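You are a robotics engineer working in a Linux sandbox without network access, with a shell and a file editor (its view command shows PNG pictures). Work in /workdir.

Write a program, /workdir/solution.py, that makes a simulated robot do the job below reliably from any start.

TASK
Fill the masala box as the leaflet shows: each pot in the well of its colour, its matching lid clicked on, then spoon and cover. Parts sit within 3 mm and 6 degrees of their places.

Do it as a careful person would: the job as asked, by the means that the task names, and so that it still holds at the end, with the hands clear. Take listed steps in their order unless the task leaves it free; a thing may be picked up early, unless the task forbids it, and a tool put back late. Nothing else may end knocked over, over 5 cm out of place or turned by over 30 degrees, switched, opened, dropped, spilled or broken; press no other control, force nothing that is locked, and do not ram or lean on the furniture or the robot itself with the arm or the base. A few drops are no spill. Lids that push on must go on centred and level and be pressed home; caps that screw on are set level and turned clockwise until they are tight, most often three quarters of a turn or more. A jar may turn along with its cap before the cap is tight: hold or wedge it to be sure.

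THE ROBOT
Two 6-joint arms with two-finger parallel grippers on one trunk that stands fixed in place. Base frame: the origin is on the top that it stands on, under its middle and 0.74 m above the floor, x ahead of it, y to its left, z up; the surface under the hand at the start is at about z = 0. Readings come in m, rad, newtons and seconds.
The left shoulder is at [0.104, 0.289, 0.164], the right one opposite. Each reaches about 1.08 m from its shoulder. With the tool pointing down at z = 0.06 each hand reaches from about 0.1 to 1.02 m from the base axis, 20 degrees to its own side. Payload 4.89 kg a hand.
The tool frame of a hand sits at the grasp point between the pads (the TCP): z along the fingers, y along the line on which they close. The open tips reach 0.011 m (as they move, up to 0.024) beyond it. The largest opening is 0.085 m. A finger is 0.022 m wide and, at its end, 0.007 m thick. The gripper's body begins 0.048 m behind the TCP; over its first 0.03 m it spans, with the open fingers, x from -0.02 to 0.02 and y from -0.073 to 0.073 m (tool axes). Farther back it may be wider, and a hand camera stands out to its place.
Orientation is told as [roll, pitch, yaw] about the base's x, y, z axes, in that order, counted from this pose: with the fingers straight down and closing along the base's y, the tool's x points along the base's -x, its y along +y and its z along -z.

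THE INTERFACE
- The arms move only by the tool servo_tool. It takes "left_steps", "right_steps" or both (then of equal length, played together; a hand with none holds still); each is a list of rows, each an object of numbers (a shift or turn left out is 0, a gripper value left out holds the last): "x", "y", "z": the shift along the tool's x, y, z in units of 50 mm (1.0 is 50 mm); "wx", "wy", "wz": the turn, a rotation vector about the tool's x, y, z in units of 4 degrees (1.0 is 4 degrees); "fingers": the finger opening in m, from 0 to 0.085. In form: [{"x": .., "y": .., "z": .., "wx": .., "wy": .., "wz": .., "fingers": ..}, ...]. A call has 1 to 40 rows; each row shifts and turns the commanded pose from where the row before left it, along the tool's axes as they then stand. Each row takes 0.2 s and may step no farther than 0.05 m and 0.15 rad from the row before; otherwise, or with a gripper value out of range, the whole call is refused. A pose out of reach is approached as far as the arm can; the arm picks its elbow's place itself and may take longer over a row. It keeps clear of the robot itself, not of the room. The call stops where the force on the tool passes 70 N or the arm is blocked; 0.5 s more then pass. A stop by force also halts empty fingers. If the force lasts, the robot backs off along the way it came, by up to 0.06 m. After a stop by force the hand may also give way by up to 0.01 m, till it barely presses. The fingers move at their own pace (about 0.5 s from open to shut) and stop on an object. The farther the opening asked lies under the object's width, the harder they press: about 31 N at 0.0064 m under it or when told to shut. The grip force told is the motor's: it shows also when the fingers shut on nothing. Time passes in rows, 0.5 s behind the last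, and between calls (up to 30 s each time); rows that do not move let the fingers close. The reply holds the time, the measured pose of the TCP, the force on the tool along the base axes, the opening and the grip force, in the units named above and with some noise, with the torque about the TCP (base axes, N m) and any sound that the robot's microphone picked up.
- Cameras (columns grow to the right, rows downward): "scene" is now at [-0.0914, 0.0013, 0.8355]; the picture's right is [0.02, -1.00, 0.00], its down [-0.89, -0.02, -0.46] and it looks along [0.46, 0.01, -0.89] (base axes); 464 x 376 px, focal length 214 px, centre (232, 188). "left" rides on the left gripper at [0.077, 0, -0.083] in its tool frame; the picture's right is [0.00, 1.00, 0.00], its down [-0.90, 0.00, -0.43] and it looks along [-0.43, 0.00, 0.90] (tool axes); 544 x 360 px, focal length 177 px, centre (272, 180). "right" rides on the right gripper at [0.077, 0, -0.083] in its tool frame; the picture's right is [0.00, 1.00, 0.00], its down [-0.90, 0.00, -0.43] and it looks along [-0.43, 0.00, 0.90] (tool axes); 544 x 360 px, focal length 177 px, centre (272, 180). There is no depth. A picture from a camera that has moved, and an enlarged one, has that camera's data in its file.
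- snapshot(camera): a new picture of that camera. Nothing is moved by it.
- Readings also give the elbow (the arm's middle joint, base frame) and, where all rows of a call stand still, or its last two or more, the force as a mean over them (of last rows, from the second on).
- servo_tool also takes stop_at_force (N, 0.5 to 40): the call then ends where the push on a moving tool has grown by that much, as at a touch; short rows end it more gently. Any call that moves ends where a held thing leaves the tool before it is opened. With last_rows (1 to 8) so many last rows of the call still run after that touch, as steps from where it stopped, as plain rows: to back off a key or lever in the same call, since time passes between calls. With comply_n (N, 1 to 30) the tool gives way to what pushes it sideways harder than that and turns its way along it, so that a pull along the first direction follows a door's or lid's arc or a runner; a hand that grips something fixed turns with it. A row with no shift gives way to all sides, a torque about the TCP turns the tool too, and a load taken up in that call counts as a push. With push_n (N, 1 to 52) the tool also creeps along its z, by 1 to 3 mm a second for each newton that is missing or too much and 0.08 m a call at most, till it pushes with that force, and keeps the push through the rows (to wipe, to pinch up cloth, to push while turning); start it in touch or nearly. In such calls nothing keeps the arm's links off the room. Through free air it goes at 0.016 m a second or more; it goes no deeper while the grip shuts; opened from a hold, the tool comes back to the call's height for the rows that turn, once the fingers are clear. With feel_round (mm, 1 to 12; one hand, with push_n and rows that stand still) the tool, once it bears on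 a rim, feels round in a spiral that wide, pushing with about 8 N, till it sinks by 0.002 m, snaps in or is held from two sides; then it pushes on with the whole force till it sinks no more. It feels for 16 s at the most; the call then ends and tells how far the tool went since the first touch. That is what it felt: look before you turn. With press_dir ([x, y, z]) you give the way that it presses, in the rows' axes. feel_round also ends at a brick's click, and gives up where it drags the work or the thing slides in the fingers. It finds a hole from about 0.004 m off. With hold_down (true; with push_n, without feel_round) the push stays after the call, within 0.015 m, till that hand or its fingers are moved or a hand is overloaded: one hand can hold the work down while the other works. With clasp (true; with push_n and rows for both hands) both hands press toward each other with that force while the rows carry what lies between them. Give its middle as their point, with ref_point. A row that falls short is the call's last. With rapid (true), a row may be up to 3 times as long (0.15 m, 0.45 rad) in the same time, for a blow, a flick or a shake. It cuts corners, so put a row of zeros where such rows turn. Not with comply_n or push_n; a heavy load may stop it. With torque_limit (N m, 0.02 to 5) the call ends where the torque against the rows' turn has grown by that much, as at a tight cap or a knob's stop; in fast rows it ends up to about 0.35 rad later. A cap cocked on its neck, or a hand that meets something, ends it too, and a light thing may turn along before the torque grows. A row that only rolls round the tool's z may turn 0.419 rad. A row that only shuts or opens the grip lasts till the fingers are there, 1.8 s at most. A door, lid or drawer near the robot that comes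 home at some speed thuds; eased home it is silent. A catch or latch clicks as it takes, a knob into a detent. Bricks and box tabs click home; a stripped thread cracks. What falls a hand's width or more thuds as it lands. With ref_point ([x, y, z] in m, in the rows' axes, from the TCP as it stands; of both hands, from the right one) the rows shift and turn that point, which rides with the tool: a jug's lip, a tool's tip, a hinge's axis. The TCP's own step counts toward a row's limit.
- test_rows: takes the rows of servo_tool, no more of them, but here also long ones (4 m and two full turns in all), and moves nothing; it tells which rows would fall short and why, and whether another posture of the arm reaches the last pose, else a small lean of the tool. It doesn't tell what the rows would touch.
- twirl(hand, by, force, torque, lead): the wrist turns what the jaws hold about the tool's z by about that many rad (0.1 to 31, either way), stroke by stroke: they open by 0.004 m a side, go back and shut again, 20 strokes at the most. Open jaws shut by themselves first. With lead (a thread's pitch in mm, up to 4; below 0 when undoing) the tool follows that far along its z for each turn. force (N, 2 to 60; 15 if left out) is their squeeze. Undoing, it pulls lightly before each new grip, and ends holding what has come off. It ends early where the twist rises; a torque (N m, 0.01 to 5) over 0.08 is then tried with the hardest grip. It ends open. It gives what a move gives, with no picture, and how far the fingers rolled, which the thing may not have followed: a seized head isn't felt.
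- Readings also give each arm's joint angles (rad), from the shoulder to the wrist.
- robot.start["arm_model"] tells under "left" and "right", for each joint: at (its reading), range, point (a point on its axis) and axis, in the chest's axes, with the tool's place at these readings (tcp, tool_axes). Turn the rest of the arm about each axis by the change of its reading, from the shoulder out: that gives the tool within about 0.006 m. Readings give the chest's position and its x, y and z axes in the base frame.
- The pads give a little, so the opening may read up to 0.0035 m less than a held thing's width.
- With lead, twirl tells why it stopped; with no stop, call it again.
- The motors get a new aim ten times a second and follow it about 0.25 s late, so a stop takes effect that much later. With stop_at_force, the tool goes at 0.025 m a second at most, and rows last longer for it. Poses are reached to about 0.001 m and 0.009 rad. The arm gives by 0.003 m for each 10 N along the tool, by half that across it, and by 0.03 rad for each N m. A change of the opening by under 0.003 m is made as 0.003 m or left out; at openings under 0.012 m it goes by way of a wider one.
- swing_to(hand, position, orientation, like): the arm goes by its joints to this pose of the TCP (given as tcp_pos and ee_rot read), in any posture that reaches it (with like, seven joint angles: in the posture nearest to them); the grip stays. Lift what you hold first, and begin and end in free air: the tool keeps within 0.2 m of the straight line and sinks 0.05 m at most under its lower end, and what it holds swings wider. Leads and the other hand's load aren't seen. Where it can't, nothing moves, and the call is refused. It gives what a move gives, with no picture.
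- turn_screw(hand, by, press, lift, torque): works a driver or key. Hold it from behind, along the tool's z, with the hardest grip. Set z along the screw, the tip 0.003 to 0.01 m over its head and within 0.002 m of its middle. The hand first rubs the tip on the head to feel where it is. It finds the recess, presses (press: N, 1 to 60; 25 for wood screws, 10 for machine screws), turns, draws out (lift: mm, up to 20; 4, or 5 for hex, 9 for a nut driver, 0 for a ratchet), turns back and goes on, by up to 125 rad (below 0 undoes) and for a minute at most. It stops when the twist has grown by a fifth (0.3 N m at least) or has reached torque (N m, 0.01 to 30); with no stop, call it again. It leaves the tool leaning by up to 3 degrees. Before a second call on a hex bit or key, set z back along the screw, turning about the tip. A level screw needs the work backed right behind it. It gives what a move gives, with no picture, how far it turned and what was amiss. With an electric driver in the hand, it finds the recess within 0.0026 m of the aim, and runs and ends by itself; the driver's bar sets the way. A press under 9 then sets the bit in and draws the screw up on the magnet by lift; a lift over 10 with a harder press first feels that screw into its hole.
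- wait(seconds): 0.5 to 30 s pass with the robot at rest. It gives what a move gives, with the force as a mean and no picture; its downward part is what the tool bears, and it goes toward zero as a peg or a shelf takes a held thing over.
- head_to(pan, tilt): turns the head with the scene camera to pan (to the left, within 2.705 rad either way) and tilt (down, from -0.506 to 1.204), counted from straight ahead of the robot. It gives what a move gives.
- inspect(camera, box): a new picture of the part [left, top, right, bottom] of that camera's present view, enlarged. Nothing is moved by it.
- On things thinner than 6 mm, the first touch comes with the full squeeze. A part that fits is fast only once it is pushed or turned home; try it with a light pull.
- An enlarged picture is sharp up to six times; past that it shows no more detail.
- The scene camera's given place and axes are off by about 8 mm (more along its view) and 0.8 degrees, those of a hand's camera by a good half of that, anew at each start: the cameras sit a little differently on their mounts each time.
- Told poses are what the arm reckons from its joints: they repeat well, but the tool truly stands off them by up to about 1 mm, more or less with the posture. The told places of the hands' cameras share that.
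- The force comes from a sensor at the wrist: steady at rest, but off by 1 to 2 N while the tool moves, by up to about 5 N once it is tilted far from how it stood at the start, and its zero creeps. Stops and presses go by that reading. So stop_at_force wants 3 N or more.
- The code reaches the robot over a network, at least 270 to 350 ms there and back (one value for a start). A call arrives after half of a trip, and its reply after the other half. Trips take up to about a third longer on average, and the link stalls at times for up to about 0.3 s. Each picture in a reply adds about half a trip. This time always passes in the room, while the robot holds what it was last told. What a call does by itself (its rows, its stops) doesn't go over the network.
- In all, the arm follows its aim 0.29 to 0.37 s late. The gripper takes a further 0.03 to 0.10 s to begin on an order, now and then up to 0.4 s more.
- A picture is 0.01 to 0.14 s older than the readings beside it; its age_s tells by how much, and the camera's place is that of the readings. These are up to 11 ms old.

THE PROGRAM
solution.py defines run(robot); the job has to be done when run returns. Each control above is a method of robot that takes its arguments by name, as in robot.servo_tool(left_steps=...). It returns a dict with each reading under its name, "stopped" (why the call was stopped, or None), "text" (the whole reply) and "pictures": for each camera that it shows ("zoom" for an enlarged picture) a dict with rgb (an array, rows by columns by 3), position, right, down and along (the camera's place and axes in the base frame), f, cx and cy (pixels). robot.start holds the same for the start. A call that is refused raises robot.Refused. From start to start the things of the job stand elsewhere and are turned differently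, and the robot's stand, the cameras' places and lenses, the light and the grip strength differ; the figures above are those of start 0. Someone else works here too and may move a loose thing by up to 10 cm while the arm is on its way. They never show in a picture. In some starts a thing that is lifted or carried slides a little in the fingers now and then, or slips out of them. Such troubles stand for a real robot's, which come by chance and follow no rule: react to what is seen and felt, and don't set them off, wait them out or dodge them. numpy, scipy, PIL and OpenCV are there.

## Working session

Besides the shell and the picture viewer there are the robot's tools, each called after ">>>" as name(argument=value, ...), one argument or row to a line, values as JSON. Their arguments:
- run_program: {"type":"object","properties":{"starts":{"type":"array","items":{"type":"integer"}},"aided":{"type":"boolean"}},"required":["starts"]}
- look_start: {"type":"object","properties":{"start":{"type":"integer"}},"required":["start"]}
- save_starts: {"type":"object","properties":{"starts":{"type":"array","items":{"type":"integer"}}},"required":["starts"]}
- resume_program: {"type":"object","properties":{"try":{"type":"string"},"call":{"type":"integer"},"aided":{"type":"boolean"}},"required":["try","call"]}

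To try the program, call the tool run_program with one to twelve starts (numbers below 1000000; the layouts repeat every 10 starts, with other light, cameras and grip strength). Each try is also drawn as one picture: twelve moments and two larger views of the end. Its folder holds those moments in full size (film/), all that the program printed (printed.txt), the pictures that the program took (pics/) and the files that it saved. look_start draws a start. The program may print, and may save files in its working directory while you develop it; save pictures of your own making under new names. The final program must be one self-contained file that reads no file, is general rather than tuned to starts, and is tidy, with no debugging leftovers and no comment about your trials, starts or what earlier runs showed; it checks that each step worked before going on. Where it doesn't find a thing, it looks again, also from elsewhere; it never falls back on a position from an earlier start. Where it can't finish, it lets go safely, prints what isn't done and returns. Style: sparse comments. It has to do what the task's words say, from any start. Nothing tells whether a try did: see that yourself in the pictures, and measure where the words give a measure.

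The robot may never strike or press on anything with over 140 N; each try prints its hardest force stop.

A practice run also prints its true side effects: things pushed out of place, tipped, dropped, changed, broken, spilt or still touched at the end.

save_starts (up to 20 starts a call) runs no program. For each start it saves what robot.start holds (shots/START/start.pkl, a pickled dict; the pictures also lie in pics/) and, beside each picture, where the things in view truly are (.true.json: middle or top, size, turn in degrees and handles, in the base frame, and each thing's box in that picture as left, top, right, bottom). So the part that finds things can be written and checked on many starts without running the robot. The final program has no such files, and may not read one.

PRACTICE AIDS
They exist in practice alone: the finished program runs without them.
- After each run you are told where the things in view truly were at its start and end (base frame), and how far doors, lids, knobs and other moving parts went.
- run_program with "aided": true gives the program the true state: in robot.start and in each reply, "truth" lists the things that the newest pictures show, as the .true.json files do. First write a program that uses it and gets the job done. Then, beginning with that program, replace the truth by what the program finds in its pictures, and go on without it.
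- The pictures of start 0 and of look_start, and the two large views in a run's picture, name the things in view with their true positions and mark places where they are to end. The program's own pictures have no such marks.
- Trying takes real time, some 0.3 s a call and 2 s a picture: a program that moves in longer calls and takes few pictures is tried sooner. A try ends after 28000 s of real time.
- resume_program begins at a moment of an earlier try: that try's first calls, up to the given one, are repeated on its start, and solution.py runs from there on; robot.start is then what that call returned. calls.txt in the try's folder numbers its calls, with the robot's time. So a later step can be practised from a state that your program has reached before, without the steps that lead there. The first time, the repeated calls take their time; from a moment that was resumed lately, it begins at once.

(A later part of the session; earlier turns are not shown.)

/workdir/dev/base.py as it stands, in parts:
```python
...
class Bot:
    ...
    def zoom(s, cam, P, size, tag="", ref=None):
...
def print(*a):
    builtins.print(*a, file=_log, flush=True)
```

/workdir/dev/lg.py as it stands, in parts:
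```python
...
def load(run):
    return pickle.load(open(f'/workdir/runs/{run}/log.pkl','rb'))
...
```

```bash
cd /workdir; sed -n 1,420p src/d_job.py
```

```text
# The job

class Part:
    def __init__(self, kind, colour=""):
        self.kind, self.colour = kind, colour
        self.seat = frame((*WELLS.get(colour, SLOT if kind is SPOON else (0, 0)), kind.seat))
        self.opening = kind.width + (0.011 if colour else 0.016)
        self.pose = None  # where it was last seen
        self.held = None  # its pose in the hand
        self.seated = None  # its pose in the box
        self.clicked = False
        self.setbacks, self.tried = 0, []

    def __str__(self):
        return f"{self.colour} {self.kind.name}".strip()

    @property
    def done(self):
        return self.seated is not None and (self.clicked or self.kind is not LID)

    def sunk_outline(self, eye):
        curve = self.kind.outline(eye)
        return curve[curve[:, 2] + self.kind.seat >= BLOCK_TOP]

    def spans(self, across, up=0.0):
        return across, across, up, 0, 0, 0 if self.colour else across / self.kind.radius

    def looks_right(self, views, found, least=SURE):
        if found.support < least or not self.colour:
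            return found.support >= least
        gaps = colour_gaps(views, self.kind, found.pose)
        return gaps[self.colour] < min(0.4, *gaps.values()) + 0.1

    def surroundings(self, pose, margin):
        return apply(pose, drum(self.kind.radius + margin, self.kind.height))

    def grasp(self, yaw, lean):
        """The hand that takes the part; if it leans, the part lies near the pads' lower corner."""
        side = np.clip(0.02 * lean, -0.007, 0.007)
        point = apply(self.pose, [self.kind.tips * UP])[0] + (0.011 - abs(side)) * abs(np.sin(lean)) * UP
        return frame(point, yaw, lean) @ frame((-side, 0, tip_reach(self.kind.width)))

    def settings(self, pose, held):
        """The hands that set the part down there, in each heading that fits."""
        turns = np.arange(self.kind.turns) * 2 * np.pi / self.kind.turns
        return [pose @ frame(yaw=turn) @ np.linalg.inv(held) for turn in turns]

    def hover(self, hand):
        """From where both the held part and its seat are seen."""
        ahead = 0 if self.kind is COVER else 0.055
        return shifted(hand, frame(yaw=heading(hand))[:3, :3] @ (ahead, 0, CARRY - self.kind.seat))


def approach(hand):
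    """From where the part is looked at, down to where it is taken."""
    return [raised(hand, 0.022) @ frame(0.05 * UP), raised(hand, 0.022), hand]


class Job:
    def __init__(self, robot):
        self.robot = robot
        self.left, self.right = Arm(robot, "left"), Arm(robot, "right")
        self.pots, self.lids = ({colour: Part(kind, colour) for colour in WELLS} for kind in (POT, LID))
        self.spoon, self.cover = Part(SPOON), Part(COVER)
        self.small = [*self.pots.values(), *self.lids.values(), self.spoon]
        self.parts = [*self.small, self.cover]
        self.box = self.tray = self.cover_place = None

    def do(self):
        self.persist(self.glance)
        self.park(self.left)
        self.persist(self.adjust, self.right)
        self.park(self.right)
        self.persist(self.adjust, self.left)
        self.fill()
        self.park(self.left)
        while not self.cover.done:
            self.attend(self.right, self.cover)
        self.park(self.right)

    @staticmethod
    def persist(step, *arguments):
        for attempt in range(3):
            with contextlib.suppress(Setback):
                return step(attempt, *arguments)
        return step(3, *arguments)

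    def park(self, arm):
        x, y = self.cover_place[:2, 3] if arm is self.right else arm.foot
        arm.travel(frame((max(x, 0.38), y, 0.42)), 0.25)

    # Finding things

    def box_outline(self, eye):
        return box_outline(eye, [part for part in self.small[:-1] if part.seated is not None])

    def glance(self, attempt):
        """Find the box and the cover roughly with the head's camera."""
        picture = self.robot.start["pictures"]["scene"]
        if attempt:
            for arm in (self.left, self.right):
                arm.travel(frame((0.36 + 0.03 * attempt, 0.85 * arm.foot[1], 0.5)), 0.3)
            self.robot.head_to(pan=0.1 * attempt * (-1) ** attempt, tilt=1.1)
            picture = self.robot.snapshot(camera="scene")["pictures"]["scene"]
        views = [View(picture, Camera())]
        box = likeliest(fit(views, box_outline, pose, (0.006, 0.006, 0, 0, 0, 0.06), 0.003)
                        for pose in find_pattern(views, BOX_PATTERN, (0.3, 0), 0.45, count=2))
        if box.support < SURE:
            raise Setback("the box was not found")
        balance(views, box.pose)
        cover = likeliest(fit(views, cover_outline, pose, (0.009, 0.009, 0, 0, 0, 0.08), 0.003)
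                          for pose in find_pattern(views, COVER_PATTERN, (0.3, -0.3), 0.4, count=4)
                          if apart(pose, box.pose) > 2 * BLOCK_HALF)
        if cover.support < 0.3:
            raise Setback("the cover was not found")
        self.box, self.cover_place = box.pose, cover.pose

    def behind(self, arm, view):
        """The view with what the hand holds masked."""
        for part in self.parts:
            if part.held is not None:
                view = view.without(arm.pose @ part.held, pieces(part.kind))
        return view

    def seek(self, arm, outline, pattern, last, depth=0.0):
        """Find the box or the cover near where it was. A camera that is not calibrated may be off in depth."""
        for yaw, ahead in ((0, 0.04), (0.8, 0.08), (-0.8, 0.08), (0, -0.02)):
            hand = frame((*last[:2, 3], 0.24), yaw, 0.15) @ frame((ahead, 0, 0))
            if arm.suits(hand):
                arm.travel(hand, 0.2)
                views = [self.behind(arm, arm.look())]
                guesses = [fit(views, outline, last, (0.12, 0.12, 0, 0, 0, 0.16), 0.004).pose,
                           *find_pattern(views, pattern, last[:2, 3], 0.3)]
                best = likeliest(fit(views, outline, pose, (0.009, 0.009, depth, 0, 0, 0.03), 0.003) for pose in guesses)
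                if best.support > SURE:
                    return levelled(best.pose, 0)
        raise Setback(f"the {pattern.name} was not found")

    def set_box(self, pose):
        self.box = pose
        for part in self.parts:
            if part.seated is not None:
                part.pose = pose @ part.seated

    def find_box(self, arm, depth=0.0):
        self.set_box(self.seek(arm, self.box_outline, BOX_PATTERN, self.box, depth))

    def follow_box(self, arm, views):
        """Confirm the box's pose in these views."""
        box = fit(views, self.box_outline, self.box, (0.003, 0.003, 0, 0, 0, 0.01))
        if box.support < SURE:
            self.find_box(arm)
            raise Setback("the box is not where it was")
        self.set_box(box.pose)

    def view_box(self, arm, stands, radius):
        """Views of the box from these stands: heading, side step and height."""
        views = []
        for yaw, side, z in stands:
            hand = frame((*self.box[:2, 3], z), arm.sign * yaw) @ frame((0.02, side, 0))
            if arm.suits(hand):
                arm.travel(hand, fingers=0.085)
                views.append(arm.look(apply(self.box, drum(radius, BLOCK_TOP))))
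        return views

    def adjust(self, attempt, arm):
        """Calibrate a hand's camera on the box."""
        self.find_box(arm, 0.021)
        stands = [(1.0, 0.04, 0.17), (1.0, -0.04, 0.13), (0, 0, 0.15), (-1.1, -0.04, 0.17), (-1.1, 0.04, 0.13)]
        views = self.view_box(arm, np.add(stands, (-0.15 * attempt, 0, 0.01 * attempt)), 0.15)
        if len(views) >= 3:
            spans = 0.018, 0.018, 0.021, 0, 0, 0.03
            box = calibrate(views, [fit([view], box_outline, self.box, spans, 0.003, (3, 4)).pose for view in views])
            if min(rate([view], box_outline, box).support for view in views) > 0.6:
                self.box = box
                balance(views, box)
                return
        arm.camera.mount = np.eye(4)
        raise Setback(f"the {arm.side} camera's views of the box do not agree")

    def in_seat(self, views, part):
        return fit(views, part.sunk_outline, self.box @ part.seat, part.spans(0.002))

    def sits(self, views, part, least=SURE):
        """Whether these views show the part in its seat (a lid: more clearly than the bare pot). Notes its pose."""
        found = self.in_seat(views, part)
        if part.kind is LID:
            least = max(0.3, self.in_seat(views, self.pots[part.colour]).support)
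        if not part.looks_right(views, found, least) or apart(self.box @ part.seat, found.pose) > 0.003:
            return False
        part.pose, part.seated = found.pose, relative(self.box, found.pose)
        return True

    def audit(self):
        """See that the parts put in the box are still in their seats."""
        views = self.view_box(self.left, [(0.4, 0, 0.18), (-0.9, 0, 0.18)], 0.19)
        self.follow_box(self.left, views)
        for part in reversed(self.small):
            hidden = part.kind is POT and self.lids[part.colour].seated is not None
            if part.seated is not None and not hidden and not self.sits(views, part):
                part.pose = part.seated = None
                part.setbacks += 1
        return views

    def survey(self, attempt):
        """Look over the box and the table for all the small parts."""
        arm, box_views = self.left, self.audit()
        views = list(box_views)
        swing = 0.3 * np.sin(2.2 * attempt)
        for bearing, radius, lean in ((-1.3, 0.24, 0.35), (-0.6, 0.24, 0.35), (0.25, 0.24, 0.35),
                                      (0.05, 0.42, 0.1), (-0.5, 0.42, 0.1)):
            hand = frame((*arm.foot, 0.19), bearing + swing * radius / 0.3) @ frame((radius, 0, 0), lean=lean)
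            if (self.tray is None or clearance(hand, [0.085], self.leaflet()) > 0.01) and arm.can_go([hand]):
                arm.travel(hand)
                views.append(arm.look(apply(hand @ arm.EYE, [(-0.3, -0.27, 0.27), (0.3, 0.1, 0.27)])))
        self.take_stock(views)
        for part in self.small:
            if part.pose is None and (part.kind is not LID or self.pots[part.colour].seated is not None):
                self.sits(box_views, part, 0.55)

    def lies_free(self, pose):
        """Whether a place is on the table or tray, outside the box and not behind the leaflet's foot."""
        behind = pose[0, 3] > self.far_edge() and abs(pose[1, 3] - self.box[1, 3]) < 0.3
        return not behind and not square(*relative(self.box, pose)[:2, 3], BOX_HALF) and -0.003 < pose[2, 3] < 0.008

    def take_stock(self, views):
        area = (0.28, 0.2), 0.45
        tray = likeliest(fit(views, tray_outline, pose, (0.006, 0.006, 0, 0, 0, 0.05), 0.002)
                         for pose in find_pattern(views, TRAY_PATTERN, *area, count=2))
        self.tray = tray.pose if tray.support > SURE else self.tray
        loose = [part for part in self.small if part.seated is None]
        fits = [(fit(views, kind.outline, pose, (0.002, 0.002), 0.0015, (2,)), kind)
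                for kind in (POT, LID) if any(part.kind is kind for part in loose)
                for pose in find_rounds(views, kind, *area, 0.002, 20) if self.lies_free(pose)]
        kept = []
        for found, kind in sorted(fits, key=lambda item: -item[0].support):
            if found.support > 0.35 and self.lies_free(found.pose) and all(apart(found.pose, k[0].pose) > 0.04 for k in kept):
                kept.append((found, kind, colour_gaps(views, kind, found.pose)))
        merit = np.zeros((len(loose), len(kept)))
        for (row, part), (column, (found, kind, gaps)) in itertools.product(enumerate(loose), enumerate(kept)):
            merit[row, column] = max(0, found.support - gaps[part.colour]) if kind is part.kind else 0
        for part in loose:
            part.pose = None
        for row, column in zip(*linear_sum_assignment(-merit)):
            if merit[row, column] > 0.15:
                loose[row].pose = kept[column][0].pose
        if self.spoon in loose:
            fits = [fit(views, spoon_outline, pose @ frame(yaw=turn), (0.006, 0.003, 0, 0, 0, 0.08), 0.0015, (2,))
                    for pose in find_pattern(views, SPOON_PATTERN, *area, 0.002, 4) for turn in (0, np.pi)]
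            fits = [found for found in fits if found.support > SURE and self.lies_free(found.pose)]
            self.spoon.pose = likeliest(fits).pose if fits else None

    # Planning

    def far_edge(self):
        if self.tray is None:
            return self.box[0, 3] + 0.18
        return max(apply(self.tray, tray_outline(None)[:, :3])[:, 0].max(), self.box[0, 3] + BOX_HALF)

    def leaflet(self):
        """Points on the leaflet, which leans back behind the work."""
        y, z = ground((self.box[1, 3], 0), 0.3, 0.015).reshape(-1, 2).T
        return np.c_[self.far_edge() + 0.015 + 0.2 * z, y, z][z >= 0]

    def obstacles(self, part):
        """Points on top of everything but this part."""
        box = [slab(BLOCK_HALF, BLOCK_TOP, 0.006), rectangle(BOX_HALF, PLINTH_TOP, 0.005)[:, :3],
               rectangle(SLOT_HALF, RAIL_TOP, 0.004, SLOT)[:, :3]]
        clouds = [apply(self.box, np.vstack(box)), self.leaflet()]
        if self.tray is not None:
            clouds += [apply(self.tray, rectangle(np.subtract(TRAY_HALF, inset), TRAY_RIM, 0.003)[:, :3])
                       for inset in (0, 0.004)]
        return np.vstack(clouds + [apply(other.pose, roof(other.kind)) for other in self.parts
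                                   if other is not part and other.pose is not None])

    def choose(self, arm, part, ways):
        """Of these ways for the hand, the handiest with room round it that the arm can follow."""
        points, options = self.obstacles(part), []
        for way in ways:
            rooms = [clearance(pose, (part.opening, part.kind.width), points) for pose in way if arm.suits(pose)]
            if len(rooms) == len(way) and rooms[0] > 0.003:
                hand, posture = way[-1], arm.posture(way[-1])
                repeats = sum(apart(hand, old) < 0.02 and abs(wrap(heading(hand) - heading(old))) < 0.3 for old in part.tried)
                options.append((400 * max(0, 0.005 - min(rooms)) + 1.2 * tilt(hand) + 0.7 * repeats
                                + 20 * max(0, 0.285 - np.linalg.norm(posture[:2])) + 0.15 * abs(heading(hand))
                                + 0.05 * abs(posture[3] - arm.posture(arm.pose)[3]), way))
        for _, way in sorted(options, key=lambda option: option[0])[:30]:
            if arm.can_go(way):
                part.tried.append(way[-1])
                return way[-1]
        raise Setback(f"the hand cannot get there with the {part}")

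    # Handling

    def fill(self):
        """Bring in the small parts in their order, till a last look shows them all in their seats."""
        while not all(part.done for part in self.small):
            self.attend(self.left, next(part for part in self.small if not part.done))
            if all(part.done for part in self.small):
                self.persist(lambda attempt: self.audit())

    def attend(self, arm, part):
        """Take a part from where it stands as far as it will go."""
        try:
            if part.pose is None:
                self.locate(arm, part)
            if part.seated is None:
                if part.held is None:
                    self.pick(arm, part)
                self.place(arm, part)
                self.examine(arm, part)
            if not part.done:
                self.click(arm, part)
        except Setback:
            part.setbacks += 1
            self.withdraw(arm, part)
            if part.setbacks >= PATIENCE:
                raise

    def locate(self, arm, part):
        if part is not self.cover:
            self.survey(part.setbacks)
        elif not part.setbacks or not self.sits(self.view_box(arm, [(0, 0, 0.2)], 0.17), part):
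            part.pose = self.cover_place = self.seek(arm, cover_outline, COVER_PATTERN, self.cover_place)
        if part.pose is None:
            raise Setback(f"the {part} was not found")

    def withdraw(self, arm, part):
        if part.held is not None and not self.holds(arm, part):
            part.held = part.pose = None
        elif part.held is None and 0.004 < arm.gap < part.opening - 0.003:
            arm.grip(part.opening)
        if arm.pose[2, 3] < 0.12:
            arm.move(*approach(arm.aim)[1::-1], step=0.02)
        if part.held is not None and part.setbacks % 3 == 0:
            with contextlib.suppress(Setback):
                self.put_back(arm, part)

    @staticmethod
    def holds(arm, part):
        return abs(arm.gap - part.kind.width) < 0.004

    def spot(self, arm, part, span):
        """Look closely at a part that lies where it was last seen."""
        outline, step = part.kind.outline, max(0.001, span / 6)
        views = [arm.look(part.surroundings(part.pose, span + 0.008))]
        fits = [fit(views, outline, levelled(part.pose), part.spans(span), step, (2,))]
        if tilt(part.pose) > 0.03:
            fits.append(fit(views, outline, part.pose, part.spans(span), step, (2, 3, 4)))
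        part.pose = likeliest(fits).pose
        if not part.looks_right(views, likeliest(fits)):
            part.pose = None
            raise Setback(f"the {part} is not where it was")

    def pick(self, arm, part):
        count = {POT: 36, LID: 36, SPOON: 2, COVER: 4}[part.kind]
        hands = [part.grasp(heading(part.pose) + turn * 2 * np.pi / count, lean)
                 for turn in range(count) for lean in (0, 0.17, 0.33, 0.46, 0.58, -0.17, -0.33)]
        hands = [hand for hand in hands if arm.suits(hand)]
        hands = [hand for hand in hands
                 if any(map(arm.suits, part.settings(self.box @ part.seat, relative(hand, part.pose))))] or hands
        hand = self.choose(arm, part, [approach(hand) for hand in hands])
        yaw, lean = heading(hand), arm.posture(hand)[4]
        arm.travel(approach(hand)[0], fingers=part.opening)
        self.spot(arm, part, 0.006)
        _, above, hand = approach(part.grasp(yaw, lean))
        arm.reach(above, stop_at_force=5)
        arm.move(hand, step=0.003, stop_at_force=4)
        if arm.pose[2, 3] > hand[2, 3] + 0.002:
            raise Setback(f"the fingers met something beside the {part}")
        self.spot(arm, part, 0.003)
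        held = relative(arm.pose, turned_to(part.pose, yaw) if part.colour else part.pose)
        arm.grip(0)
        if not self.holds(arm, part):
            part.pose = None
            raise Setback(f"the fingers missed the {part}")
        part.held, part.tried, part.clicked = shifted(held, (0, -held[1, 3], 0)), [], False
        arm.reach(*approach(arm.aim)[1::-1], step=0.02)

    def weigh_up(self, arm, part, view):
        """See how the part lies in the fingers; it may have slid."""
        pose, outline = arm.pose @ part.held, part.kind.outline
        if part is self.cover:
            found = fit([view], outline, pose, (0.004, 0.002, 0, 0.02, 0.06, 0.04), 0.002, (2,))
        else:
            loose = (1,) if part.colour else (1, 5)
            found = fit([view], outline, pose, (0.001, 0, 0.001, 0, 0.02), 0.001, loose)
            slid = fit([view], outline, pose, (0.009, 0, 0.009, 0, 0.3), 0.0015, loose)
            found = slid if slid.evidence > found.evidence + 3 else found
        if not self.holds(arm, part) or found.support < 0.3:
            raise Setback(f"the {part} was not seen in the fingers")
        part.held = relative(arm.pose, found.pose)

    def place(self, arm, part):
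        hand = self.choose(arm, part, [[part.hover(hand), hand] for hand in part.settings(self.box @ part.seat, part.held)])
        home, hover = relative(self.box, hand @ part.held), part.hover(hand)
        arm.travel(hover, hover[2, 3])
        view = arm.look(np.vstack([part.surroundings(arm.pose @ part.held, 0.01), apply(self.box @ home, drum(0.07, 0.02))]))
        self.weigh_up(arm, part, view)
        views = [self.behind(arm, view)]
        self.follow_box(arm, views)
        seat = self.box @ home
        if part.kind is LID:
            pot = self.pots[part.colour]
            if not self.sits(views, pot):
                raise Setback(f"the {pot} was not seen in its well")
            seat[:2, 3] = pot.pose[:2, 3]
        above = raised(seat @ np.linalg.inv(part.held), CARRY - part.kind.seat)
        arm.reach(above, step=0.03)
        arm.trim(above)
        self.lower(arm, part, seat)
        self.let_go(arm, part)

    def lower(self, arm, part, seat):
        """Set the held part into its seat; where it stands on the rim, feel round for the way in."""
        kind, arm.heard = part.kind, ""
        step, force = (0.002, 5) if kind is LID else (0.003, 7)
        arm.move(raised(arm.aim, kind.seat - CARRY - 0.002), step=step, stop_at_force=force)
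```

```bash
cd /workdir; sed -n 421,900p src/d_job.py; cat dev/wrap.py
```

```text
        for last in (False, True):
            if not self.holds(arm, part):
                raise Setback(f"the {part} slipped out")
            if (arm.pose @ part.held)[2, 3] < kind.seat + kind.astray:
                return
            view = arm.look(part.surroundings(arm.pose @ part.held, 0.07))
            self.weigh_up(arm, part, view)
            pose = arm.pose @ part.held
            if pose[2, 3] < kind.seat + kind.astray:
                return
            in_place = rate([self.behind(arm, view)], self.box_outline, self.box).support > 0.3
            if last or not in_place or pose[2, 3] > kind.rim + 0.003 or apart(pose, seat) > 0.003:
                raise Setback(f"the {part} did not go in")
            arm.play([{}] * 3, push_n=8, feel_round=4, press_dir=[float(value) for value in -arm.pose[2, :3] * TOOL_AXES])

    def let_go(self, arm, part):
        part.pose, part.held = arm.pose @ part.held, None
        arm.grip(part.opening)
        arm.reach(*approach(arm.aim)[1::-1], step=0.03)

    def put_back(self, arm, part):
        """Set the held part down where it came from; the spoon, which may need another grip, on the empty tray."""
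        places = [levelled(part.pose)]
        if part is self.spoon and self.tray is not None:
            places = [frame((*self.tray[:2, 3], 0.004), heading(self.box) + turn) for turn in (0, 0.7, -0.7)]
        hands = [hand for place in places for hand in part.settings(place, part.held)]
        hand = self.choose(arm, part, [[raised(hand, CARRY), hand] for hand in hands])
        arm.travel(raised(hand, CARRY), hand[2, 3] + CARRY)
        arm.move(raised(hand, -0.004), step=0.003, stop_at_force=5)
        self.let_go(arm, part)
        part.pose = None

    def examine(self, arm, part):
        """See from above whether the part sits in its seat."""
        last, part.pose, part.seated = part.pose, None, None
        views = [arm.look(part.surroundings(last, 0 if part is self.cover else 0.06))]
        self.follow_box(arm, [views[0].without(last, pieces(part.kind))])
        if not self.sits(views, part):
            found = fit(views, part.kind.outline, levelled(last), part.spans(0.008, 0.008), 0.002, (3, 4))
            part.pose = found.pose if found.support > SURE else None
            raise Setback(f"the {part} does not sit in its place")

    def click(self, arm, lid):
        """Press a lid home with the shut finger tips."""
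        def press(yaw):
            return frame((*lid.pose[:2, 3], LID.seat + LID.height + tip_reach(0)), yaw)

        if lid.setbacks or tilt(arm.pose) > 0.05:
            hand = self.choose(arm, lid, [approach(press(yaw)) for yaw in np.arange(-3, 3.1, 0.5)])
            arm.travel(approach(hand)[0], fingers=lid.opening)
            self.examine(arm, lid)
        hand = press(heading(arm.pose))
        arm.reach(raised(hand, 0.02), fingers=0)
        touched = arm.move(raised(hand, -0.004), step=0.002, stop_at_force=3)
        if touched and abs(arm.pose[2, 3] - hand[2, 3]) < 0.0025:
            arm.play([{"z": 0.04}] * (6 + min(lid.setbacks, 4)) + [{}] * 3)
        arm.move(raised(arm.pose, 0.05))
        if "snap" not in arm.heard:
            raise Setback(f"the {lid} did not click")
        lid.clicked, arm.heard = True, ""

    def give_up(self):
        """Set down what is held and lift the hands clear."""
        for arm, parts in ((self.left, self.small), (self.right, [self.cover])):
            for part in parts:
                if part.held is not None:
                    with contextlib.suppress(Setback):
                        self.put_back(arm, part)
                if part.held is not None:
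                    arm.move(raised(arm.pose, -arm.pose[2, 3]), step=0.003, stop_at_force=5)
                    arm.grip(part.opening)
            arm.move(raised(arm.pose, max(0, 0.2 - arm.pose[2, 3])))


def run(robot):
    job = Job(robot)
    try:
        job.do()
    except (Setback, robot.Refused) as reason:
        job.give_up()
        print(f"Stopped: {reason}. Not done: {', '.join(str(part) for part in job.parts if not part.done) or 'nothing'}.")
    else:
        print("The box is filled and covered.")


# ---- dev only ----
import pickle as _pickle, traceback as _tb, builtins as _bi, time as _time
_log = open("dev.txt", "w"); _views = []; _state = dict(n=0, t=0.0, truth={}); _fits = []
def log(*a):
    _bi.print(f"[{_state['n']} {_state['t']:.0f}s]", *a, file=_log, flush=True)
def mm(v): return "(" + ",".join("%.1f" % (x * 1e3) for x in np.ravel(v)) + ")"
def ps(p): return "None" if p is None else mm(p[:3, 3]) + "y%.1f t%.1f" % (np.degrees(heading(p)), np.degrees(tilt(p)))
class Spy:
    def __init__(s, robot):
        s._r = robot; s.start = robot.start; s.Refused = robot.Refused; s._see(robot.start)
        if "left" not in robot.start.get("pictures", {}) or "scene" not in robot.start["pictures"]:
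            s.start = {**robot.start, **robot.wait(seconds=0.5)}
            s.start["pictures"] = {c: robot.snapshot(camera=c)["pictures"][c] for c in ("scene", "left", "right")}; _state["n"] += 4
    def _see(s, r):
        _state["t"] = r.get("time_s", _state["t"])
        for t in r.get("truth", []) or []: _state["truth"][t["name"]] = t
    def __getattr__(s, name):
        def call(**k):
            r = getattr(s._r, name)(**k); _state["n"] += 1; s._see(r)
            if name == "servo_tool":
                side = "left" if "left_steps" in k else "right"
                opts = " ".join(f"{a}={np.round(b, 2)}" for a, b in k.items() if not a.endswith("_steps"))
                extra = {a[:40]: str(b)[:90] for a, b in r.items() if a not in s.start and a != "truth" and "joints allow" not in a and "mean force" not in a and not a.startswith("stopped in")}
                log("   mv", side[0], len(k[side + "_steps"]), opts, mm(r[side + "_tcp_pos"]), "%.2f %.2f %.2f" % tuple(r[side + "_ee_rot"]), "F", r[side + "_wrist_force"], "gap", r[side + "_finger_gap"], r[side + "_grasp_force"], ("STOP " + r["stopped"].split(": ", 1)[-1][:90].replace("the force on the tool changed by as much as was asked; the commanded pose now lies on the ", "touch")) if r["stopped"] else "", extra or "")
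            elif name == "test_rows" and "fall short" in r["text"]:
                log("   test", r["text"][:160].replace("\n", " "))
            return r
        return call
_look = Arm.look
def _spy_look(self, *a, **k):
    view = _look(self, *a, **k)
    view.n = _state["n"]
    _views.append(dict(n=view.n, side=self.side, jpg=cv2.imencode(".png", view.rgb)[1], told=view.told.copy(), f=view.focus, c=view.centre + 0.5, hand=self.pose.copy(), gap=self.gap, mount=self.camera.mount.copy(), wood=self.camera.wood.copy(), truth=dict(_state["truth"])))
    return view
Arm.look = _spy_look
_fit = fit
def fit(views, outline, pose, *a, **k):
    out = _fit(views, outline, pose, *a, **k)
    n = [getattr(v, "n", -1) for v in views]; seen = traces(views, outline, out[0])
    _fits.append(dict(n=n[0] if len(n) == 1 else tuple(n), kind=outline.__name__, guess=pose.copy(), pose=out[0].copy(), q=out[1], args=a, kw=k, points=seen[0].points if seen else np.zeros((0, 3)), free=np.packbits(views[0].free > 0.5)))
    log("    fit" if len(n) > 1 else "  fit", n[0] if len(n) == 1 else len(n), outline.__name__[:-8], ps(out[0]), "q%.2f" % out[1], "n%d" % sum(len(t.points) for t in seen), "moved", mm((out[0] - pose)[:3, 3]))
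    return out
def _setback(self, *a):
    Exception.__init__(self, *a); log("SETBACK", *a)
Setback.__init__ = _setback
_jobs = []
def _hook(name, after=None):
    old = getattr(Job, name)
    def new(self, *a, **k):
        if not _jobs: _jobs.append(self)
        if after is None: log("==", name, *[x for x in a if isinstance(x, (Part, int))])
        t = _time.process_time(); out = old(self, *a, **k)
        if after: after(self, out, _time.process_time() - t, *a)
        return out
    setattr(Job, name, new)
for _n in ("attend", "click", "adjust", "survey", "audit", "put_back"): _hook(_n)
_hook("adjust", lambda j, o, t, n, arm: log(" calib %.0fs" % t, arm.side, mm(offset(np.eye(4), arm.camera.mount)), ps(j.box), np.round(arm.camera.wood, 2)))
_hook("take_stock", lambda j, o, t, v: log(" stock %.0fs" % t, "tray", ps(j.tray), "; ".join(f"{p} {mm(p.pose[:3, 3]) if p.pose is not None else None}" for p in j.small if p.seated is None)))
_hook("choose", lambda j, o, t, arm, part, ways: log(" chose %.0fs" % t, ps(o), "room", mm(clearance(o, (part.opening, part.kind.width), j.obstacles(part))), "r", mm(np.linalg.norm(arm.wrist(o)))))
def _truth(part):
    N = dict(zip(WELLS, ("turmeric", "chilli", "fenugreek", "cumin", "mustard", "salt", "rock salt")))
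    t = _state["truth"].get({"pot": N.get(part.colour, "") + " pot", "lid": part.colour + " spice lid", "spoon": "wooden spice spoon", "cover": "masala box cover"}[part.kind.name])
    return "" if t is None else "true %s y%.0f t%.0f" % (mm([*t["centre"][:2], t["foot_top_z"][0]]), t["yaw"], t["tilt"])
_wu = Job.weigh_up
def _weigh(self, arm, part, view):
    old = part.held; _wu(self, arm, part, view); d = offset(old, part.held)
    log(" SLID" if np.linalg.norm(d[:3]) > 0.002 or np.linalg.norm(d[3:]) > 0.05 else " held", part, mm(d), _truth(part))
Job.weigh_up = _weigh
_lw = Job.lower
def _lower(self, arm, part, seat):
    log(" over", part, mm(offset(seat, arm.pose @ part.held)[:2])); _lw(self, arm, part, seat); log(" down", part, mm(offset(seat, arm.pose @ part.held)))
Job.lower = _lower
_hook("examine", lambda j, o, t, arm, part: log(" SEATED", part, mm((part.seated - part.seat)[:3, 3]), "y%.1f" % np.degrees(heading(part.seated)), _truth(part)))
_att = Job.attend
def _attend(self, arm, part):
    if _state["t"] > 1150 or part.setbacks > 4: raise Setback("dev limit")
    return _att(self, arm, part)
Job.attend = _attend
_run = run
def run(robot):
    try:
        _run(Spy(robot))
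    except Exception:
        log(_tb.format_exc()); _bi.print("CRASH", _tb.format_exc()[-500:])
    finally:
        _pickle.dump(dict(views=_views, fits=_fits), open("views.pkl", "wb"))
```

View /workdir/start0/pics/000_scene.png

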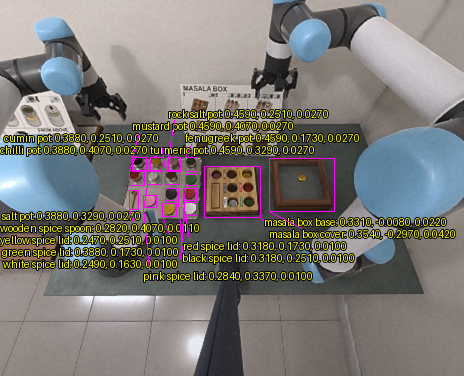

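```bash
cd /workdir; cat dev/vw.py; cat dev/show.sh; ls dev runs; nproc
```

```text
import sys,time,pickle,glob
from lg import grid
exec(''.join(open('/workdir/src/'+f).read() for f in ('a_head.py','b_vision.py','c_arm.py','d_job.py')))
np.set_printoptions(precision=2,suppress=True,linewidth=200)
def mm(v): return "(" + ",".join("%.1f" % (x * 1e3) for x in np.ravel(v)) + ")"
def ps(p): return "None" if p is None else mm(p[:3, 3]) + "y%.1f t%.1f" % (np.degrees(heading(p)), np.degrees(tilt(p)))
def tp(t): return frame((*t['centre'][:2],t['foot_top_z'][0]),np.radians(t['yaw']))
class Run:
    def __init__(s,name):
        d=pickle.load(open(f'/workdir/runs/{name}/views.pkl','rb')); s.e={e['n']:e for e in d['views']}; s.fits=d['fits']
    def view(s,n,cam=None):
        e=s.e[n]
        if cam is None:
            cam=Camera(); cam.mount=e['mount']; cam.wood=e['wood']
        t=e['told']
        v=View(dict(rgb=cv2.imdecode(e['jpg'],1),position=t[:3,3],right=t[:3,0],down=t[:3,1],along=t[:3,2],f=e['f'],cx=e['c'][0],cy=e['c'][1]),cam)
        v.hand,v.gap,v.truth,v.n=e['hand'],e['gap'],e['truth'],n
        return v.without(v.hand,[brick(low - 0.0007, high + 0.0007) for low, high in finger_blocks(v.gap)])
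    def of(s,n): return [f for f in s.fits if f['n']==n]
def draw(v,items,k=1.5,gamma=0.8):
    im=cv2.resize((255*(v.rgb/255.)**gamma).astype(np.uint8),None,fx=k,fy=k,interpolation=cv2.INTER_CUBIC)
    for c in cv2.findContours((v.free>0.5).astype(np.uint8),cv2.RETR_LIST,cv2.CHAIN_APPROX_SIMPLE)[0]: cv2.polylines(im,[((c+.5)*k).astype(np.int32)],True,(0,120,255),1)
    for j,(kind,pose) in enumerate(items):
        P=apply(pose,Trace(v,kind,pose).points if callable(kind) else kind)
        for u in (v.pixels(P)+.5)*k-.5: cv2.circle(im,tuple(np.round(u*16).astype(int)),16,[(0,255,0),(255,0,255),(0,255,255),(255,255,0)][j%4],-1,cv2.LINE_AA,4)
    cv2.putText(im,str(v.n),(5,20),0,0.7,(0,255,255),2)
    return im
if __name__=='__main__':
    cols=int(sys.argv[1]); k=float(sys.argv[2]); ims=[]
    for a in sys.argv[3:]:
        if 'start' in a: r=Run(a); continue
        n=int(a); v=r.view(n); F=r.of(n)
        if F: v.free=np.unpackbits(F[-1]['free'])[:v.free.size].reshape(v.free.shape).astype(np.float32)
        ims.append(draw(v,[(f['points'],f['pose']) for f in F],k))
    grid(ims,'a.png',cols)
#!/bin/bash
sed -E 's/  mv / mv /; s/\{"?.?(left|right)(_mean| joints).*$//; s/stopped in row ([0-9]+) \([a-z]+ hand\): the force on the tool changed.*/STOP row \1/; s/\{.name.: [^,]*, //; s/.size.: \[[^]]*\], //; s/ +/ /g' "$@"
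dev:
base.py
c1.py
e1.py
e2.py
e3.py
e4.py
e5.py
geo.py
geo2.py
lg.py
m1.py
m2.py
m3.py
met.py
mk.sh
show.sh
t1.py
t10.py
t11.py
t12.py
t13.py
t14.py
t2.py
t3.py
t4.py
t5.py
t6.py
t7.py
t8.py
t9.py
vw.py
wrap.py
x1.py
x2.py
x3.py

runs:
002_start1
003_start0
004_start0
005_start0
006_start0
006_start1
006_start2
006_start3
006_start4
006_start5
006_start6
006_start7
006_start8
006_start9
007_start0
008_start0
009_start0
010_start0
011_start0
012_start0
013_start0
014_start0
014_start1
014_start3
015_start0
016_start0
016_start1
016_start2
016_start3
016_start4
016_start6
2
```

```bash
cd /workdir; ls shots/0 shots/0/pics pics v | head -60; ls runs/003_start0/pics runs/004_start0/pics runs/005_start0/pics runs/002_start1/pics| head -80; cat start0/pics/000_scene.json | head -50
```

```text
pics:

shots/0:
pics
start.pkl

shots/0/pics:
000_left.json
000_left.png
000_left.true.json
000_right.json
000_right.png
000_right.true.json
000_scene.json
000_scene.png
000_scene.true.json

v:
a.png
b.png
scenes.png
runs/002_start1/pics:
000_left.json
000_left.png
000_right.json
000_right.png
000_scene.json
000_scene.png

runs/003_start0/pics:
000_left.json
000_left.png
000_right.json
000_right.png
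000_scene.json
000_scene.png
001_zoom.json
001_zoom.png
002_zoom.json
002_zoom.png
003_zoom.json
003_zoom.png
004_zoom.json
004_zoom.png
005_zoom.json
005_zoom.png
006_zoom.json
006_zoom.png
007_zoom.json
007_zoom.png
008_zoom.json
008_zoom.png
009_zoom.json
009_zoom.png

runs/004_start0/pics:
000_left.json
000_left.png
000_right.json
000_right.png
000_scene.json
000_scene.png
004_left.json
004_left.png

runs/005_start0/pics:
000_left.json
000_left.png
000_right.json
000_right.png
000_scene.json
000_scene.png
004_left.json
004_left.png
005_zoom.json
005_zoom.png
007_left.json
007_left.png
008_zoom.json
008_zoom.png
011_left.json
011_left.png
012_zoom.json
012_zoom.png
015_left.json
015_left.png
016_zoom.json
016_zoom.png
018_left.json
018_left.png
019_zoom.json
019_zoom.png
020_zoom.json
020_zoom.png
021_zoom.json
021_zoom.png
024_left.json
024_left.png
026_left.json
026_left.png
027_zoom.json
{"position": [-0.0914, 0.0013, 0.8355], "right": [0.0192, -0.9998, 0.0], "down": [-0.8867, -0.017, -0.4621], "along": [0.462, 0.0089, -0.8868], "f": 214.0, "cx": 232.0, "cy": 188.0, "age_s": 0.045}
```

```bash
cd /workdir; python3 - <<'E'
import cv2,glob,numpy as np
fs=sorted(glob.glob('runs/003_start0/pics/*zoom.png'))
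ims=[cv2.resize(cv2.imread(f),(464,376)) for f in fs]
rows=[np.hstack(ims[i:i+3]) for i in range(0,9,3)]
cv2.imwrite('v/a.png',np.vstack(rows))
E
```

```text
(no output)
```

View /workdir/v/a.png

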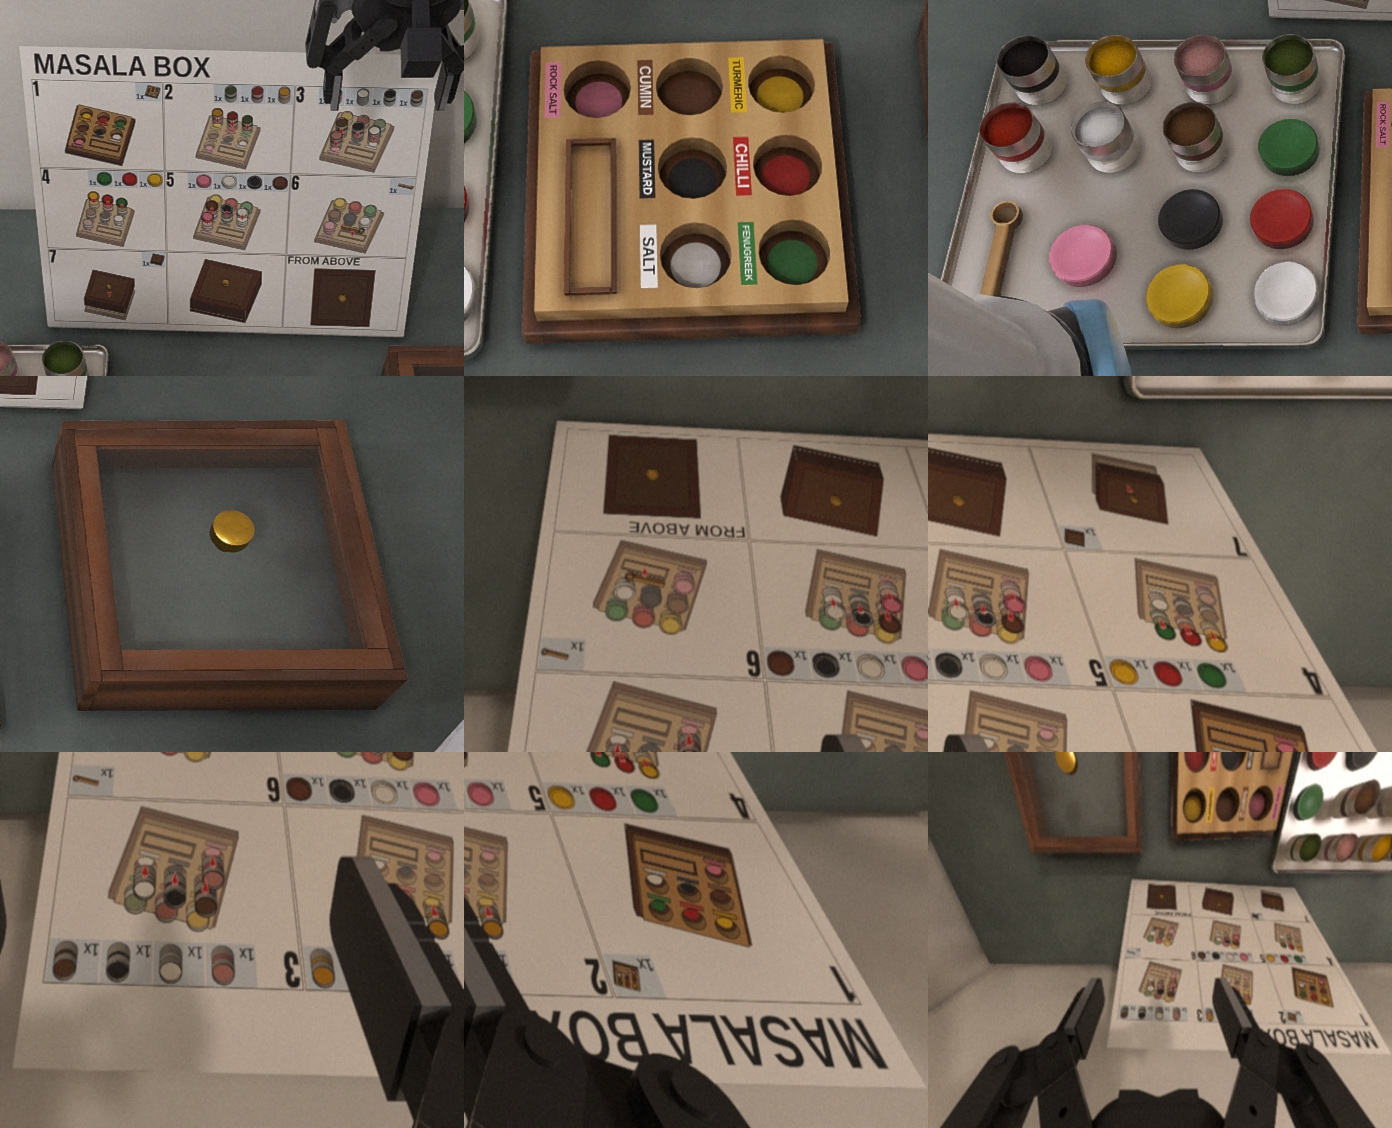

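```bash
cd /workdir; python3 - <<'E'
import cv2,glob,numpy as np
ims=[]
for s in (0,1,3,10):
    im=cv2.imread(f'shots/{s}/pics/000_scene.png'); ims.append(cv2.resize(im[40:220,0:200],None,fx=3.5,fy=3.5,interpolation=cv2.INTER_CUBIC))
cv2.imwrite('v/a.png',np.vstack([np.hstack(ims[:2]),np.hstack(ims[2:])]))
E
python3 -c "
import json
d=json.load(open('/workdir/shots/0/pics/000_scene.true.json'))
print(type(d), len(d)); print(json.dumps(d)[:1500])"
```

```text
<class 'dict'> 2
{"time_s": 0.0, "things": [{"name": "masala box base", "centre": [0.331, -0.008, 0.022], "size": [0.226, 0.226, 0.043], "yaw": -178.0, "tilt": 0, "foot_top_z": [0.0, 0.043], "box": [204, 166, 260, 217]}, {"name": "turmeric pot", "centre": [0.459, 0.329, 0.027], "size": [0.046, 0.046, 0.046], "yaw": -90.0, "tilt": 0, "foot_top_z": [0.004, 0.05], "box": [150, 157, 163, 171]}, {"name": "chilli pot", "centre": [0.388, 0.407, 0.027], "size": [0.046, 0.046, 0.046], "yaw": -90.0, "tilt": 0, "foot_top_z": [0.004, 0.05], "box": [129, 170, 144, 185]}, {"name": "fenugreek pot", "centre": [0.459, 0.173, 0.027], "size": [0.046, 0.046, 0.046], "yaw": -90.0, "tilt": 0, "foot_top_z": [0.004, 0.05], "box": [185, 157, 197, 171]}, {"name": "cumin pot", "centre": [0.388, 0.251, 0.027], "size": [0.046, 0.046, 0.046], "yaw": -90.0, "tilt": 0, "foot_top_z": [0.004, 0.05], "box": [165, 170, 179, 184]}, {"name": "mustard pot", "centre": [0.459, 0.407, 0.027], "size": [0.046, 0.046, 0.046], "yaw": -90.0, "tilt": 0, "foot_top_z": [0.004, 0.05], "box": [132, 157, 146, 171]}, {"name": "salt pot", "centre": [0.388, 0.329, 0.027], "size": [0.046, 0.046, 0.046], "yaw": -90.0, "tilt": 0, "foot_top_z": [0.004, 0.05], "box": [147, 170, 161, 184]}, {"name": "rock salt pot", "centre": [0.459, 0.251, 0.027], "size": [0.046, 0.046, 0.046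], "yaw": -90.0, "tilt": 0, "foot_top_z": [0.004, 0.05], "box": [168, 157, 180, 171]}, {"name": "wooden spice spoon", "centre": [0.282, 0.407, 0.011], "size": [0.1, 0.024, 0.014], 
```

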